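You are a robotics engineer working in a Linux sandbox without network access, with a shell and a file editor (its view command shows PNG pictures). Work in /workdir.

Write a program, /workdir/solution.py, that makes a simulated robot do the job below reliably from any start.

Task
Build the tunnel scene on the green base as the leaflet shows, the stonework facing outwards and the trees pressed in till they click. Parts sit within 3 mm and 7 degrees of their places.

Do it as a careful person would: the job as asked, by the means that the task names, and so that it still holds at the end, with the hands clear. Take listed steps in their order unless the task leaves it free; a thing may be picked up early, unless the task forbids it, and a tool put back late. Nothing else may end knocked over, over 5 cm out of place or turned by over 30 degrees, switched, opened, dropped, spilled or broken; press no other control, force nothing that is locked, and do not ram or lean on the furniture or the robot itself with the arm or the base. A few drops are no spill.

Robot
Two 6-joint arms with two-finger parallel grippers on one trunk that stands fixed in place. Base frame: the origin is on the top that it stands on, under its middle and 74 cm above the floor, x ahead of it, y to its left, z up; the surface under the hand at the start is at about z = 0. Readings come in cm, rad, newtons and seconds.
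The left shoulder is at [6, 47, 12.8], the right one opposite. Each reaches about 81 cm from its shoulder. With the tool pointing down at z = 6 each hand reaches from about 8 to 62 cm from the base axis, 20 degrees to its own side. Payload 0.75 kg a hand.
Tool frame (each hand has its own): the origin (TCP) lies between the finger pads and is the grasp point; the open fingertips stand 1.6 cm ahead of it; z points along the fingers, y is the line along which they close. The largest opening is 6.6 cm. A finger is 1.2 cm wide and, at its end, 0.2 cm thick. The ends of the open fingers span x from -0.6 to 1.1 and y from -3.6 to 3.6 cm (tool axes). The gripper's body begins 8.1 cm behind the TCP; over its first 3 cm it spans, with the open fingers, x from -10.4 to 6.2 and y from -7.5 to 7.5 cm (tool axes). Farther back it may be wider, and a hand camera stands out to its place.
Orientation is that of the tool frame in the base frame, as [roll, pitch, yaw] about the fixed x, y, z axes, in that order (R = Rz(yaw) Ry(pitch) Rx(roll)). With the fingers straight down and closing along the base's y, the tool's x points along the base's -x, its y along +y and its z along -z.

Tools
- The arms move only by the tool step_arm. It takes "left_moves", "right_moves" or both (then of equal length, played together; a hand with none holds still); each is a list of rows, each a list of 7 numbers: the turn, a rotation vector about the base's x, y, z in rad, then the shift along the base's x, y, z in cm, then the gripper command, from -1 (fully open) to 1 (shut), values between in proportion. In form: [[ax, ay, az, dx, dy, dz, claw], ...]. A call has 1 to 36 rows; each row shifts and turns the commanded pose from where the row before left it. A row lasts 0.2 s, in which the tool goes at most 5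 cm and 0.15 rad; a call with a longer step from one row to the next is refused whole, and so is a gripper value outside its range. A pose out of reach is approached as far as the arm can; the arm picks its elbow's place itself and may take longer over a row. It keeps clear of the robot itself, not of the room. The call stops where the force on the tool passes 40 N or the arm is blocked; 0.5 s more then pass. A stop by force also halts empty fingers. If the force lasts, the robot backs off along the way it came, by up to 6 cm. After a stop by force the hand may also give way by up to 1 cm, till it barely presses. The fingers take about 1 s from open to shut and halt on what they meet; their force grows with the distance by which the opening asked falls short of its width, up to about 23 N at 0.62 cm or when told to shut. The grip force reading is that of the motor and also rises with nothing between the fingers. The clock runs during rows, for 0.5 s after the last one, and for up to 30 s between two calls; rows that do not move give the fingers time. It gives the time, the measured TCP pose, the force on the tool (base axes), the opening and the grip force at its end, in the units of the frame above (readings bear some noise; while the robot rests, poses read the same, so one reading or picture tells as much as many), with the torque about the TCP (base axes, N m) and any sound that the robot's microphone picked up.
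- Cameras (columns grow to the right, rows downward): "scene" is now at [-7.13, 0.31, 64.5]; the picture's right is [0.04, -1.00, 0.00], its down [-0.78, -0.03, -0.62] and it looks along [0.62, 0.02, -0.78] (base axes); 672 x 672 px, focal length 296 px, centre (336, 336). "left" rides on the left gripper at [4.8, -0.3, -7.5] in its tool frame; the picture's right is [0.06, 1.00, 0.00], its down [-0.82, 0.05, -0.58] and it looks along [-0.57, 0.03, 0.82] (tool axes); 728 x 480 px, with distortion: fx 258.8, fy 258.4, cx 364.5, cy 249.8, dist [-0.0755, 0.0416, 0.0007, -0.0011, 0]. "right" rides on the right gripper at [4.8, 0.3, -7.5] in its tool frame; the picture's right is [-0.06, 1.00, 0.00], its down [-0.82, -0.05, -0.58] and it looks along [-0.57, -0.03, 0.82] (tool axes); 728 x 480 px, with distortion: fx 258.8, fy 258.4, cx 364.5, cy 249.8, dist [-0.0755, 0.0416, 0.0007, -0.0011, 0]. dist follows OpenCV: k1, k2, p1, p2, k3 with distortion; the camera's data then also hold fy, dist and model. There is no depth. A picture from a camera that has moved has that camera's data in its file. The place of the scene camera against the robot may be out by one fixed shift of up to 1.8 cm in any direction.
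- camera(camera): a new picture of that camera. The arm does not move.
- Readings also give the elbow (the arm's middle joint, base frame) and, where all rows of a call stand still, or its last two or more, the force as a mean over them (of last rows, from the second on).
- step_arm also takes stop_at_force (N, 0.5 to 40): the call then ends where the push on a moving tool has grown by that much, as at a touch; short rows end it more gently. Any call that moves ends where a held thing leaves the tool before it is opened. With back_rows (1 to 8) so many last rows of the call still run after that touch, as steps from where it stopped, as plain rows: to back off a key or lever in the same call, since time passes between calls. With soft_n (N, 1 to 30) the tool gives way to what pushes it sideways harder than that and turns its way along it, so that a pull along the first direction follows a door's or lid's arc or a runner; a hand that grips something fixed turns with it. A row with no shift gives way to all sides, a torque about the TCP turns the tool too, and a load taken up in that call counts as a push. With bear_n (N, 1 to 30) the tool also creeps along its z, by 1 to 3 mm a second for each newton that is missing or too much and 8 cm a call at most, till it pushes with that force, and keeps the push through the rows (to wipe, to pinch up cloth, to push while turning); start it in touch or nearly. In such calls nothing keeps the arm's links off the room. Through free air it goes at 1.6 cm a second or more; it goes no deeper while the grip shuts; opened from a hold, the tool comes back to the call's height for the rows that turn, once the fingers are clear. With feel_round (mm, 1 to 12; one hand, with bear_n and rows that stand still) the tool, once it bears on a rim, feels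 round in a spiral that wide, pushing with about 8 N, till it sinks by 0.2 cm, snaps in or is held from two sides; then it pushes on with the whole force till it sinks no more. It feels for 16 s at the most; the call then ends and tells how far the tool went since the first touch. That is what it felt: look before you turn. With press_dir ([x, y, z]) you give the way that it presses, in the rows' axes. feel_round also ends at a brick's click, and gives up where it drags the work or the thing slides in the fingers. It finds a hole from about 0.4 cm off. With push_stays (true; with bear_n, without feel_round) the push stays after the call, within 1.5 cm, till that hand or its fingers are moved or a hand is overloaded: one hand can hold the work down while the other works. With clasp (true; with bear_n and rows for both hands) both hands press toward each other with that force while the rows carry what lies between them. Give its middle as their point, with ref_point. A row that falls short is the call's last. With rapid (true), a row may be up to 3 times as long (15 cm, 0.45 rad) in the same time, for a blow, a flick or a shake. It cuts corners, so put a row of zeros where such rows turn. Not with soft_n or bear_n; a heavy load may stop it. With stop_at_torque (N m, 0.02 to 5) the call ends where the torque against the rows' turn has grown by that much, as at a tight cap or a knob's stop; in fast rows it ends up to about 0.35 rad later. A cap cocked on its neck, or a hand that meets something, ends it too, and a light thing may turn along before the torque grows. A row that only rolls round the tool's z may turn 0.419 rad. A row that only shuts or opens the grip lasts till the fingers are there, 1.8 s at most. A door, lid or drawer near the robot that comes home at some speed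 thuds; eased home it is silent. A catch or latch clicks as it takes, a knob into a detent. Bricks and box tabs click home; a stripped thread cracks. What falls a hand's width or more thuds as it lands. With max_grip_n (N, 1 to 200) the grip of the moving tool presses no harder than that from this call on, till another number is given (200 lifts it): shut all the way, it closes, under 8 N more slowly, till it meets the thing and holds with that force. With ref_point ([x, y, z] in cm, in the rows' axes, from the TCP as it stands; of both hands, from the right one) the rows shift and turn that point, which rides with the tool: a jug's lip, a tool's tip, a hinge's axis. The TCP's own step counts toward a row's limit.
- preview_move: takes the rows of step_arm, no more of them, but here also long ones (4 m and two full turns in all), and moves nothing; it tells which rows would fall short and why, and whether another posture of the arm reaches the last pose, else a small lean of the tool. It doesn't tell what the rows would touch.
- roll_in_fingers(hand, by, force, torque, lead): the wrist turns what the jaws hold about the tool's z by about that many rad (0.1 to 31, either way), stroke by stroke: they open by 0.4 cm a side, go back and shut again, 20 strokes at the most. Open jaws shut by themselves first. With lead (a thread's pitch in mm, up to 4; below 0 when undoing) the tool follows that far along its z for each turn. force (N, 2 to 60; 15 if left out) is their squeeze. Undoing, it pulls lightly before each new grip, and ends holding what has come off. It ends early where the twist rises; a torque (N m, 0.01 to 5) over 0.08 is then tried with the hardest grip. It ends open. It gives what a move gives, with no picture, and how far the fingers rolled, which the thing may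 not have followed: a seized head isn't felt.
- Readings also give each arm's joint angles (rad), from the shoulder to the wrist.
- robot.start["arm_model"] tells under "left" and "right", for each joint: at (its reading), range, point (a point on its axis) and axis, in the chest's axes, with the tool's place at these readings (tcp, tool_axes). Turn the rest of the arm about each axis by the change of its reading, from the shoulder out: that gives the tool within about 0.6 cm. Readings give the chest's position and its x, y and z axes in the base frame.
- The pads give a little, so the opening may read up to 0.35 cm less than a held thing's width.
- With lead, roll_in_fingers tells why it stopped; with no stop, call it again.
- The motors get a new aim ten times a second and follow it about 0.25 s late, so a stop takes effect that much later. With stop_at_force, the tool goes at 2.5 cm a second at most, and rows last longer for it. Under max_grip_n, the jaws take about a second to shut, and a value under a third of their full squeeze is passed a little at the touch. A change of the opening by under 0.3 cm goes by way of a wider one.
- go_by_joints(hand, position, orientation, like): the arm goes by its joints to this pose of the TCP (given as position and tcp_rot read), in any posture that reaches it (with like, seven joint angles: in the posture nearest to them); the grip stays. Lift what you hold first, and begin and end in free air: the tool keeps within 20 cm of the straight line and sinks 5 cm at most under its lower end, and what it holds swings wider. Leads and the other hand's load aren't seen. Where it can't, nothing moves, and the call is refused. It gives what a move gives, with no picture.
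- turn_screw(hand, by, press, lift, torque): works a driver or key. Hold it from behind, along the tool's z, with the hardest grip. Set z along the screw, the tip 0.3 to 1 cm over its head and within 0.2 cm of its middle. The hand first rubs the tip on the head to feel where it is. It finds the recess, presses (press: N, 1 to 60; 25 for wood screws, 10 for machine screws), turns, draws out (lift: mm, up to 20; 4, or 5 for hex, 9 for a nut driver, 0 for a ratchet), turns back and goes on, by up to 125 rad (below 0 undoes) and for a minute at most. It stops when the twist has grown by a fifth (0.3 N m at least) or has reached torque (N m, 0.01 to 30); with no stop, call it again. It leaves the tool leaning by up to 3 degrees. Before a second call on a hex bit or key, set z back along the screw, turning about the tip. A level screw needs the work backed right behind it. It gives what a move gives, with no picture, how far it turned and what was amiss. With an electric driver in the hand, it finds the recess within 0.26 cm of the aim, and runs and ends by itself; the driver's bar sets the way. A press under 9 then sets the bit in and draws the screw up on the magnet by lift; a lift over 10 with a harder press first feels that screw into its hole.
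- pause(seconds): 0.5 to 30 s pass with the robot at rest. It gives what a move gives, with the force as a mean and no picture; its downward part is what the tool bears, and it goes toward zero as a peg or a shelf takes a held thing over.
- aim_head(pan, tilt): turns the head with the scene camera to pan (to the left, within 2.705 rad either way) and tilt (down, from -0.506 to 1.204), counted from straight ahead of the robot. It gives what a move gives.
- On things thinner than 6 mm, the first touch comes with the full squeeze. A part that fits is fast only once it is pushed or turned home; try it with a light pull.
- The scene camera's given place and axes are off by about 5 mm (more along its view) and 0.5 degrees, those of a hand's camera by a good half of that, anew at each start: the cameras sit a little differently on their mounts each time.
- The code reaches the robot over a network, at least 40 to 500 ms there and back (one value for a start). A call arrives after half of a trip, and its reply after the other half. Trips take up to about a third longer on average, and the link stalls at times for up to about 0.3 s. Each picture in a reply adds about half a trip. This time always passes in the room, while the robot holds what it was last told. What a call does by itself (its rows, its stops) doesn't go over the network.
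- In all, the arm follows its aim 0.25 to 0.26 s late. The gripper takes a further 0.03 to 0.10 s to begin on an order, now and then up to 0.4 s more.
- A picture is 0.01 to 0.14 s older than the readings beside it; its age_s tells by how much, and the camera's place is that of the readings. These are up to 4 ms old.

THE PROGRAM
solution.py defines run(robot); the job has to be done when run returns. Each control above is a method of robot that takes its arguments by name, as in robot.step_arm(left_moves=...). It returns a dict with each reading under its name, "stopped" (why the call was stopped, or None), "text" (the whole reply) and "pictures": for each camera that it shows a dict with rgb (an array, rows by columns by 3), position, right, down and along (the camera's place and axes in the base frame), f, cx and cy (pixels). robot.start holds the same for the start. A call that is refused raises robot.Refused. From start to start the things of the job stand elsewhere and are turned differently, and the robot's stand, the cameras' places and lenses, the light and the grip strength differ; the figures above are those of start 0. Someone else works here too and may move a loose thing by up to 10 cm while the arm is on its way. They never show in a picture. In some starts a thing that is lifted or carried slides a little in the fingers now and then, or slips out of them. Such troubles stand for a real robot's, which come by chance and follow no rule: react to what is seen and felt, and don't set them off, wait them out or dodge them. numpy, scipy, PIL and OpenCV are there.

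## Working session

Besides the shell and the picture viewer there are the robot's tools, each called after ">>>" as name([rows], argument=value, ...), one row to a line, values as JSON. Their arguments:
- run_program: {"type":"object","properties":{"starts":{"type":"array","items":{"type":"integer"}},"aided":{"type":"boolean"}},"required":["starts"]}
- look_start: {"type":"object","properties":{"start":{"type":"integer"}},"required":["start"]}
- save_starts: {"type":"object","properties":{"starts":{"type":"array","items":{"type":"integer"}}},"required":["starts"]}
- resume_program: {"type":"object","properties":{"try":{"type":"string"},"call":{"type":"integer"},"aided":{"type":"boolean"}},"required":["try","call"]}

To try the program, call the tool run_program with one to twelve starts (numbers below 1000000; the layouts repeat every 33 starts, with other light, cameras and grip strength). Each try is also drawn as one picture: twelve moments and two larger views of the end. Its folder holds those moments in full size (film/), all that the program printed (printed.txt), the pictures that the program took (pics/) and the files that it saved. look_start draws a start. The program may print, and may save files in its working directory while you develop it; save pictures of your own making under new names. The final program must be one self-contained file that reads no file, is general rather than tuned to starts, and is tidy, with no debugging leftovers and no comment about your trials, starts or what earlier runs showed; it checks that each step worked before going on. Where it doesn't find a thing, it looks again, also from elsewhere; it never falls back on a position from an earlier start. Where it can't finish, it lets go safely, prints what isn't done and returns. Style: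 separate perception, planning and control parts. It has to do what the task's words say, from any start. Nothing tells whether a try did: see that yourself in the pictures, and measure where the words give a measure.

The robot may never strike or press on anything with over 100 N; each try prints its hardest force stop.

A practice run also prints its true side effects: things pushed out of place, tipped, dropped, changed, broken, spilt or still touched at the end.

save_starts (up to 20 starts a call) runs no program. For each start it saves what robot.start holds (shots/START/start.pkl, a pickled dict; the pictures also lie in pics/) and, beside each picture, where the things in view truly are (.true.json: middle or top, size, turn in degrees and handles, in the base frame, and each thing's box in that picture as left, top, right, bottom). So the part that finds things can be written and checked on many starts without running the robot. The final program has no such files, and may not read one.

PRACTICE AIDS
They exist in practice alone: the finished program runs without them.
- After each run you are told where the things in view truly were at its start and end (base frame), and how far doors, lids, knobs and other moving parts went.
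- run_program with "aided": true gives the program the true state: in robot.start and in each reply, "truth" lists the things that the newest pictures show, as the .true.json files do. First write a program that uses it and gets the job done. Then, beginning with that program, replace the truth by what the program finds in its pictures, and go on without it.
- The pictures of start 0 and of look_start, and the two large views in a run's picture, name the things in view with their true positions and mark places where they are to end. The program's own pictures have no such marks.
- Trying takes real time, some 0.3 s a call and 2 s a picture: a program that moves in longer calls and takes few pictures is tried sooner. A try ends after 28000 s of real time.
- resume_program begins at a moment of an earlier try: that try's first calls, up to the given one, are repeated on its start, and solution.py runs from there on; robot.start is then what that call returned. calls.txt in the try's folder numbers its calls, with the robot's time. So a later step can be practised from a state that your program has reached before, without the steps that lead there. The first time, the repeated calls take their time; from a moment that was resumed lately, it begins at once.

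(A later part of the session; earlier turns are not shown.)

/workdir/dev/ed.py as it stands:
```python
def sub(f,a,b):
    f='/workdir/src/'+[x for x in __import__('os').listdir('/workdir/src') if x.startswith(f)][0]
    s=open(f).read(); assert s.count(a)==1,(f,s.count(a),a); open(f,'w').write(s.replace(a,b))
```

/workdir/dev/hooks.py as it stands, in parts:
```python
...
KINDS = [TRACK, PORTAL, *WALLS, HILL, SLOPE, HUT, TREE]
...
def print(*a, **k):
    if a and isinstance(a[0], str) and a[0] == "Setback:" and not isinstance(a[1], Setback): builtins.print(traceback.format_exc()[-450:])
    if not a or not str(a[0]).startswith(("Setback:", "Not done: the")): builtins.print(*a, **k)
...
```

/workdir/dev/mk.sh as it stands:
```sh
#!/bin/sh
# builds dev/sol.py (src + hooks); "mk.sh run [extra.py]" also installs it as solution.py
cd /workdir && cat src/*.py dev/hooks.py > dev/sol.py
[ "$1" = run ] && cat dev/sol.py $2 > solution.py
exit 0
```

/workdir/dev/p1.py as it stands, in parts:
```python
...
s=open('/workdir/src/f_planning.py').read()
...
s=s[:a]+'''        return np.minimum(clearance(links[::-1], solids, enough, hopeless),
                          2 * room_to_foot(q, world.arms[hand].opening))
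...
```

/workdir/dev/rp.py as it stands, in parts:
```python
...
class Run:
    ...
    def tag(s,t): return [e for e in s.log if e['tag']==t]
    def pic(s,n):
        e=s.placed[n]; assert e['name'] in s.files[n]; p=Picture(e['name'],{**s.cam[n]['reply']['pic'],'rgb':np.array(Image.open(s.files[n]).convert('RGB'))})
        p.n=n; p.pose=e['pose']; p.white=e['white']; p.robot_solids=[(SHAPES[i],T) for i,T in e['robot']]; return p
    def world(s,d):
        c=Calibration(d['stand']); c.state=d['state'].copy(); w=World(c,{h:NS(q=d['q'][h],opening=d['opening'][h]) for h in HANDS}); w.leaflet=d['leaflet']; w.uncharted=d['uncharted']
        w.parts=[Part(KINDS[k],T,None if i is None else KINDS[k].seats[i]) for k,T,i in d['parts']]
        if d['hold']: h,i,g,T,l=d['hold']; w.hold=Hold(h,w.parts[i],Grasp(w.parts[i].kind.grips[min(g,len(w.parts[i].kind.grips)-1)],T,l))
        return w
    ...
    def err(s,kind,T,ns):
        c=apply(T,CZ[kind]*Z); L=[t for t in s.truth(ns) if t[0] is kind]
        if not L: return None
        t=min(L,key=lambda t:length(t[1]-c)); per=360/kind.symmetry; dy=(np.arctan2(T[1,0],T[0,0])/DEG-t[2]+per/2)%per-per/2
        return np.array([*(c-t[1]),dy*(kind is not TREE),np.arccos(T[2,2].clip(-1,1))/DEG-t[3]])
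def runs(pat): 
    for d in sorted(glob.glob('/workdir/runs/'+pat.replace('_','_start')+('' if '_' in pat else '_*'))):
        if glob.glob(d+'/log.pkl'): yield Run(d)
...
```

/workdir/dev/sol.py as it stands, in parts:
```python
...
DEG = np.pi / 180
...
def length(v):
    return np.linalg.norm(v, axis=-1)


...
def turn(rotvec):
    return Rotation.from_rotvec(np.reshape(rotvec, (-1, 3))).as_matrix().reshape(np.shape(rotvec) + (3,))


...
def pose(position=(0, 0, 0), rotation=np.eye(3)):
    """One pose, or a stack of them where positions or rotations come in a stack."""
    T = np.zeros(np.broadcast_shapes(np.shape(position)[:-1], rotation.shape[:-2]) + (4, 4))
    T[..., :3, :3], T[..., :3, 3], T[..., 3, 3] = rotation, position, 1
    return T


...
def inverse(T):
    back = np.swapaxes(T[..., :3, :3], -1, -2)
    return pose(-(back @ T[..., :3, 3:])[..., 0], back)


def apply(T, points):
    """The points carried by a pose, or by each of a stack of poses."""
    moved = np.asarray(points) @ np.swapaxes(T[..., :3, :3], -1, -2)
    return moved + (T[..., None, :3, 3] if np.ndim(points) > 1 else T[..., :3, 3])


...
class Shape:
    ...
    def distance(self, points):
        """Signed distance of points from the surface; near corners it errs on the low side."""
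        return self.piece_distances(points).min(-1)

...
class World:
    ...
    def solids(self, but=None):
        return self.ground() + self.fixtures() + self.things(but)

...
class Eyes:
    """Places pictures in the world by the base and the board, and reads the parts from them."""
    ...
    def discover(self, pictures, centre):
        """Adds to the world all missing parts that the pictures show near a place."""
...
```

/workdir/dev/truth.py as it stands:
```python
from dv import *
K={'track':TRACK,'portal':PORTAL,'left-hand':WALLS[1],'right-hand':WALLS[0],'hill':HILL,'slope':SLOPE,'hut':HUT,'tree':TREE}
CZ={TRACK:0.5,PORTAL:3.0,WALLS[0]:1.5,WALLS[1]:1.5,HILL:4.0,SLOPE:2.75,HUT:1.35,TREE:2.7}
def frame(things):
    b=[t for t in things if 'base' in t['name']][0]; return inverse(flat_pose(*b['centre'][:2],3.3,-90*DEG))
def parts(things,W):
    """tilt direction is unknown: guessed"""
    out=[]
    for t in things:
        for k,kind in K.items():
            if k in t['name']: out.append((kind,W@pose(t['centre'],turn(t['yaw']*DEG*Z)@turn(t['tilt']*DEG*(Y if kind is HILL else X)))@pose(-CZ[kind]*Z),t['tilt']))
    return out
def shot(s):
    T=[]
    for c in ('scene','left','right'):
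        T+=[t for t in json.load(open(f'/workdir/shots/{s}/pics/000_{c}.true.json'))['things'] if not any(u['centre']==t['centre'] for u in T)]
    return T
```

View /workdir/v/a.png

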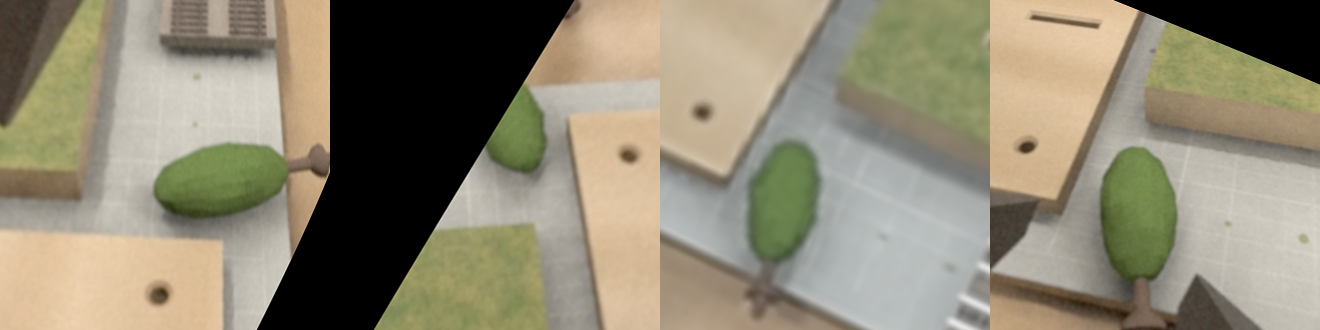

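```bash
cd /workdir/dev; grep -n "discover" hooks.py; cat > t106.py <<'EOF'
"""how deep do found parts lie in the solids?"""
from rp import *
rows=[]
for pat in sys.argv[1:]:
  for R in runs(pat):
    for e in R.tag('discover'):
        if not e.get('found'): continue
        w=R.world(e['world']); sol_=w.solids()
        for f in e['found']:
            k,T=KINDS[f[0]] if not isinstance(f[0],str) else [k for k in KINDS if k.name==f[0]][0],f[1]['pose'] if isinstance(f[1],dict) else f[1]
            body=apply(T,k.shape.probes[k.shape.probes[:,2]>=0])
            d=[s.distance(apply(inverse(U),body)).min() for s,U in sol_]
            er=R.err(k,T,e['pics'])
            rows.append((min(d[:3]),int(np.argmin(d[:3])),min(d[3:]),R.name,e['t'],k.name,None if er is None else er.round(2)))
rows.sort(key=lambda r:r[0])
print(len(rows))
for r in rows[:25]: print('%.2f %d %.2f'%r[:3],*r[3:])
EOF
./py -c "
from rp import *
R=Run('031_338'); e=[e for e in R.tag('discover')][8]; print({k:(v if k!='world' else 0) for k,v in e.items()}); print(set(e['tag'] for e in R.log)); print(R.tag('found')[:1])"
```

```text
50:    wrap(Eyes, "discover", None, lambda eyes, pictures, centre: (note("discover", pics=[p.n for p in pictures], centre=centre, world=snapshot()), say("discover", centre, [p.n for p in pictures])))
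{'tag': 'discover', 't': 141.8, 'pics': [22, 23, 13], 'centre': array([ -0.325, -18.874,   0.166]), 'world': 0}
{'start', 'discover', 'call', 'measure', 'placed', 'setback', 'trim', 'follow', 'plan', 'straighten'}
[]
```

```bash
cd /workdir/dev; grep -n "found" hooks.py | cut -c1-250; cat > t106.py <<'EOF'
"""how deep do found parts lie in the solids?"""
from rp import *
import re
rows=[]
for pat in sys.argv[1:]:
  for R in runs(pat):
    D=R.tag('discover'); i=-1
    for line in open(R.dir+'/trace.txt'):
        if re.match(r'\s*\d+ discover',line): i+=1
        m=re.match(r'\s*(\d+)\s+found ([a-z -]+) \[(.*?)\] \[(.*?)\] agr ([0-9.]+)',line)
        if not m: continue
        e=D[i]; w=R.world(e['world']); k=[k for k in KINDS if k.name==m[2]][0]
        T=pose(np.array(m[3].split(),float),turn(np.array(m[4].split(),float)*DEG))
        body=apply(T,k.shape.probes[k.shape.probes[:,2]>=0])
        d=[s.distance(apply(inverse(U),body)).min() for s,U in w.solids()]
        er=R.err(k,T,e['pics']) if R.W is not None else None
        rows.append((min(d[:3]),int(np.argmin(d[:3])),min(d[3:]),R.name,e['t'],k.name,m[5],None if er is None else er.round(2)))
rows.sort(key=lambda r:r[0])
print(len(rows))
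for r in rows[:22]: print('%.2f %d %.2f'%r[:3],*r[3:])
rows.sort(key=lambda r:r[2]); print()
for r in rows[:8]: print('%.2f %d %.2f'%r[:3],*r[3:])
EOF
./py t106.py 025 026 027 029 030 031
```

```text
51:    wrap(None, "find_part", lambda s, kind, *a: s and say("   found", kind.name, s.pose[:3, 3], rotvec(s.pose[:3, :3]) * 57.3, st(s)))
1148
-0.71 2 0.43 027_264 553.5 track 0.65 [ 0.09  0.16 -0.34 -0.15  1.01]
-0.54 1 6.04 031_338 169.9 tree 0.65 [ -0.31   2.01  -0.68  -0.   -30.74]
-0.54 1 4.93 029_298 73.5 track 0.51 [ 0.09 -0.18 -0.61  0.13  4.88]
-0.54 2 2.27 027_293 628.4 track 0.63 [ 0.   -0.03 -0.21  0.17  5.7 ]
-0.53 1 13.02 029_309 103.9 right-hand wall 0.60 [  20.66   -5.04   -1.55 -167.29   37.16]
-0.53 1 2.04 029_312 863.7 right-hand wall 0.68 [-7.6  -0.06  0.31  3.23 58.98]
-0.52 1 0.91 026_233 1135.5 hill 0.51 [-0.08 -0.13 -0.46 -0.37  2.76]
-0.51 2 0.42 025_230 314.1 track 0.65 [ 0.07  0.05 -0.09 -0.21  1.05]
-0.50 0 4.24 026_261 1944.4 left-hand wall 0.65 [-0.03 -0.05 -0.08 -0.44  6.62]
-0.47 2 0.38 027_264 767.1 track 0.63 [ 0.04 -0.   -0.06  0.13  1.84]
-0.47 2 0.07 027_293 278.8 track 0.58 [ 0.04  0.07 -0.36  0.87  2.45]
-0.46 0 4.27 026_261 2161.4 left-hand wall 0.63 [-0.02 -0.12  0.05 -2.02  8.26]
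-0.44 1 6.55 026_245 1425.7 left-hand wall 0.76 [-0.05  0.07 -0.17  0.94  4.  ]
-0.43 2 1.37 027_290 236.1 track 0.57 [ 0.09 -0.28 -0.16  1.05  5.32]
-0.41 2 0.45 027_270 393.0 track 0.57 [ 0.   -0.13 -0.12  1.07  4.47]
-0.41 1 2.47 027_281 880.9 portal 0.59 [ 0.04 -0.1  -0.17  0.84 -2.06]
-0.40 1 -0.76 026_236 1497.9 left-hand wall 0.60 [ -0.07  -0.01  -0.22  -2.45 -20.01]
-0.40 2 7.73 027_286 224.1 track 0.69 [ 0.16  0.04 -0.23 -0.25  3.31]
-0.39 0 -0.72 026_236 1131.2 left-hand wall 0.61 [-0.01  0.09 -0.28 -2.05 -7.55]
-0.38 0 4.21 026_261 2306.0 left-hand wall 0.71 [-0.11 -0.02 -0.1  -0.92  3.84]
-0.38 1 -0.79 026_236 912.2 left-hand wall 0.59 [ -0.03   0.05  -0.12  -3.61 -14.06]
-0.36 1 -0.67 026_236 1069.4 left-hand wall 0.78 [-0.03  0.01 -0.14 -1.27 -8.44]

-0.08 0 -1.40 026_243 1605.4 portal 0.67 [-0.02  0.1  -0.14 -0.31 -1.77]
-0.13 1 -0.87 026_236 1787.0 left-hand wall 0.72 [ 0.01  0.01  0.09  0.02 -0.76]
-0.34 1 -0.83 026_236 1348.9 left-hand wall 0.65 [  0.04   0.03  -0.11  -2.01 -17.62]
-0.35 1 -0.80 026_236 1101.1 left-hand wall 0.60 [ -0.01   0.07  -0.17  -3.25 -18.95]
-0.38 1 -0.79 026_236 912.2 left-hand wall 0.59 [ -0.03   0.05  -0.12  -3.61 -14.06]
-0.34 1 -0.79 026_236 1325.1 left-hand wall 0.73 [ -0.     0.02  -0.15  -1.17 -11.73]
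-0.34 1 -0.79 026_236 882.5 left-hand wall 0.80 [-0.07  0.04 -0.03 -1.63 -5.48]
-0.33 1 -0.78 026_236 1627.2 left-hand wall 0.65 [  0.12   0.02  -0.09  -0.67 -10.31]
```

```bash
cd /workdir/dev; ./py -c "
from ed import sub
sub('e','.min() > -0.55 for solid, T in views[0].solids)','.min() > -0.5 for solid, T in views[0].solids)')"; ./mk.sh; cat > t107.py <<'EOF'
"""replay the discoveries made at a given time, several times"""
from rp import *
for a in sys.argv[1:]:
    n,t=a.split(':'); R=Run(n)
    for e in [e for e in R.tag('discover') if abs(e['t']-float(t))<1][:1]:
        pics=[R.pic(k) for k in e['pics']]
        for rep in range(4):
            w=R.world(e['world']); k0=len(w.parts); E=Eyes(w); E.discover(pics,e['centre']); E.discover(pics[:2],e['centre'])
            print(n,t,[(p.kind.name[:6],(lambda x:None if x is None else (round(float(length(x[:3])),2),round(float(x[4]))))(R.err(p.kind,p.pose,e['pics']))) for p in w.parts[k0:]],flush=True)
EOF
./py t107.py 031_338:169.9 029_309:103.9 029_298:73.5 025_230:314.1 027_293:628.4 026_233:1135.5
```

```text
031_338 169.9 [('right-', (0.06, 0)), ('right-', (0.06, 1)), ('left-h', (0.06, 0)), ('left-h', (0.1, 1))]
031_338 169.9 [('tree', (0.05, 1)), ('right-', (0.06, 0)), ('right-', (0.06, 1)), ('left-h', (0.06, 0)), ('left-h', (0.06, 1))]
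031_338 169.9 [('right-', (0.06, 0)), ('right-', (0.06, 1)), ('left-h', (0.06, 0)), ('left-h', (0.17, 4))]
031_338 169.9 [('right-', (0.06, 0)), ('right-', (0.06, 1)), ('left-h', (0.06, 0)), ('left-h', (0.19, 5))]
029_309 103.9 [('tree', (0.06, 1)), ('track', (0.14, 1))]
029_309 103.9 [('tree', (0.03, 1)), ('track', (0.14, 1))]
029_309 103.9 [('tree', (0.04, 1)), ('track', (0.14, 1))]
029_309 103.9 [('tree', (0.05, 1)), ('track', (0.14, 1))]
029_298 73.5 [('slope', (0.11, 1)), ('slope', (0.04, 1)), ('track', (0.56, 6))]
029_298 73.5 [('track', (0.54, 9)), ('slope', (0.06, 1)), ('slope', (0.11, 1))]
029_298 73.5 [('slope', (0.11, 1)), ('slope', (0.04, 1)), ('track', (0.34, 10))]
029_298 73.5 [('slope', (0.11, 1)), ('slope', (0.04, 1)), ('track', (0.19, 8))]
025_230 314.1 [('track', (0.12, 1))]
025_230 314.1 [('track', (0.12, 1))]
025_230 314.1 [('track', (0.12, 1))]
025_230 314.1 [('track', (0.12, 1))]
027_293 628.4 [('track', (0.14, 1))]
027_293 628.4 [('track', (0.02, 0))]
027_293 628.4 [('track', (0.07, 1))]
027_293 628.4 [('track', (0.11, 1))]
026_233 1135.5 []
026_233 1135.5 []
026_233 1135.5 []
026_233 1135.5 []
```

```bash
cd /workdir/dev; grep -n "hill" ../runs/026_start233/trace.txt | cut -c1-190 | head -30; cp sol.py /tmp/sol_new.py; sed -i 's/min() > -0.5 for solid/min() > -0.55 for solid/' sol.py; ./py t107.py 026_233:1135.5; cp /tmp/sol_new.py sol.py
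```

```text
16:   62    found hill [27.74  2.65 -1.41] [  0.26  -0.33 -96.66] agr 0.64 sup 0.84 spill 0.04 pat 1.00 ext 410
432:  993 plan hill [0. 0.] ('right', 0, 'from', array([27.74,  2.65, -1.41]), 'to', array([-0.01, -0.01,  0.02]), 'tilt 30', 'call', 515)
435:  998    measure hill [148] agr 0.67 sup 0.87 spill 0.00 pat 1.00 ext 168 [-0.01 -0.01 -0.    0.2   0.13 -0.21]
441: 1018 LOSE hill
487: 1136    found hill [18.67  2.02  6.14] [  -2.16 -179.22   -3.31] agr 0.51 sup 0.77 spill 0.05 pat 1.00 ext 398
489: 1136 plan hill [0. 0.] ('right', 2, 'from', array([18.67,  2.02,  6.14]), 'to', array([ 15.55, -29.05,   1.5 ]), 'tilt 60', 'call', 571)
492: 1152    measure hill [164] agr 0.60 sup 0.79 spill 0.03 pat 1.00 ext 193 [ 0.   -0.09  0.42  2.73 -0.93  0.41]
493: 1152 SETBACK the hill has shifted 
495: 1160 plan hill [0. 0.] ('right', 2, 'from', array([18.67,  1.92,  6.56]), 'to', array([ 15.55, -29.05,   1.5 ]), 'tilt 60', 'call', 577)
498: 1171    measure hill [166] agr 0.60 sup 0.82 spill 0.03 pat 1.00 ext 196 [-0.02  0.01 -0.01  0.19  0.04 -0.01]
504: 1194    measure hill [167, 168] agr 0.54 sup 0.86 spill 0.00 pat 1.00 ext 320 [-0.03 -0.03 -0.03  0.11 -0.1  -0.04]
509: 1203    measure hill [169, 170] agr 0.53 sup 0.85 spill 0.00 pat 1.00 ext 323 [ 0.   -0.    0.01  0.1   0.12 -0.08]
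514: 1214    measure hill [171, 172] agr 0.54 sup 0.84 spill 0.00 pat 1.00 ext 324 [ 0.02 -0.03 -0.   -0.29 -0.19  0.01]
521: 1224    measure hill [173, 174] agr 0.08 sup 0.02 spill 0.24 pat 1.00 ext 393 [-0.27  0.18 -0.08 -0.6  -1.82  2.77]
522: 1224 LOSE hill
523: 1224 SETBACK the hill is not where it should be 
554: 1376    found hill [ 10.46 -22.67   5.62] [-42.76 168.06  34.9 ] agr 0.68 sup 0.75 spill 0.00 pat 1.00 ext 480
556: 1376 plan hill [0. 0.] ('left', 1, 'from', array([ 10.46, -22.67,   5.62]), 'to', array([ -9.55, -29.55,   1.5 ]), 'tilt 38', 'call', 660)
559: 1393    measure hill [194] agr 0.57 sup 0.96 spill 0.00 pat 1.00 ext 190 [ 0.02 -0.03  0.04 -0.01 -0.06 -0.08]
565: 1430    measure hill [195, 196] agr 0.45 sup 0.88 spill 0.00 pat 1.00 ext 375 [-0.06 -0.04 -0.01 -0.51 -0.35 -0.04]
570: 1436    measure hill [197, 198] agr 0.44 sup 0.88 spill 0.00 pat 1.00 ext 362 [ 0.03  0.    0.04 -0.39  0.31 -0.05]
575: 1442    measure hill [199, 200] agr 0.44 sup 0.88 spill 0.00 pat 1.00 ext 362 [-0.02 -0.03  0.23 -1.43  0.98  0.15]
582: 1452    measure hill [201, 202] agr 0.05 sup 0.38 spill 0.19 pat 1.00 ext 352 [  0.21   0.24  -0.47 -13.72   6.89  -5.06]
583: 1452 LOSE hill
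584: 1452 SETBACK the hill is not where it should be 
590: 1486    found hill [ -6.02 -24.41   5.  ] [ 39.49 159.48  49.78] agr 0.64 sup 0.71 spill 0.01 pat 1.00 ext 365
591: 1486 plan hill [0. 0.] ('left', 0, 'from', array([ -6.02, -24.41,   5.  ]), 'to', array([ -9.55, -29.55,   1.5 ]), 'tilt 23', 'call', 703)
594: 1504    measure hill [206] agr 0.49 sup 0.94 spill 0.00 pat 1.00 ext 215 [-0.    0.    0.01  0.13 -0.1  -0.08]
600: 1526    measure hill [207, 208] agr 0.50 sup 0.87 spill 0.00 pat 1.00 ext 303 [-0.01 -0.07  0.04 -0.41  0.65  0.19]
605: 1532    measure hill [209, 210] agr 0.50 sup 0.88 spill 0.00 pat 1.00 ext 297 [-0.01 -0.02  0.   -0.24  0.04  0.03]
026_233 1135.5 [('hill', (0.52, 3))]
026_233 1135.5 []
026_233 1135.5 []
026_233 1135.5 [('hill', (0.09, 0))]
```

```bash
cd /workdir; cat src/*.py > solution.py; cp solution.py snap/v032.py; diff snap/v030.py snap/v032.py; python3 -c "import ast;ast.parse(open('solution.py').read())"; wc solution.py; grep -n "open(\|truth\|pickle\|\.save" solution.py; head -40 solution.py; md5sum solution.py
```

```text
1087c1087
<     possible = all(solid.distance(apply(inverse(T), body)).min() > -0.55 for solid, T in views[0].solids)
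---
>     possible = all(solid.distance(apply(inverse(T), body)).min() > -0.5 for solid, T in views[0].solids)
  2493  15436 130084 solution.py
"""Builds the short tunnel scene with two arms.

Units are cm and rad. A pose is a 4 x 4 matrix. The file has six parts: geometry, the kit as
the leaflet shows it, the robot's body, perception, planning, and control with the job itself.
"""
import os
import re
from collections import Counter
from contextlib import contextmanager, suppress
from copy import copy
from dataclasses import dataclass, replace
from functools import cache, partial
from itertools import cycle, islice, product, takewhile

os.environ.setdefault("OPENBLAS_NUM_THREADS", "1")

import cv2
import numpy as np
from scipy.spatial import ConvexHull
from scipy.spatial.transform import Rotation

cv2.setNumThreads(1)

# ======================================================================================
# Geometry
# ======================================================================================

X, Y, Z = np.eye(3)
DEG = np.pi / 180
ORIGIN = np.eye(4)
RANDOM = np.random.default_rng(0)


def length(v):
    return np.linalg.norm(v, axis=-1)


def unit(v):
    return v / np.maximum(length(v), 1e-12)[..., None]

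6165f874817c264675d8943e9a3efea6  solution.py
```

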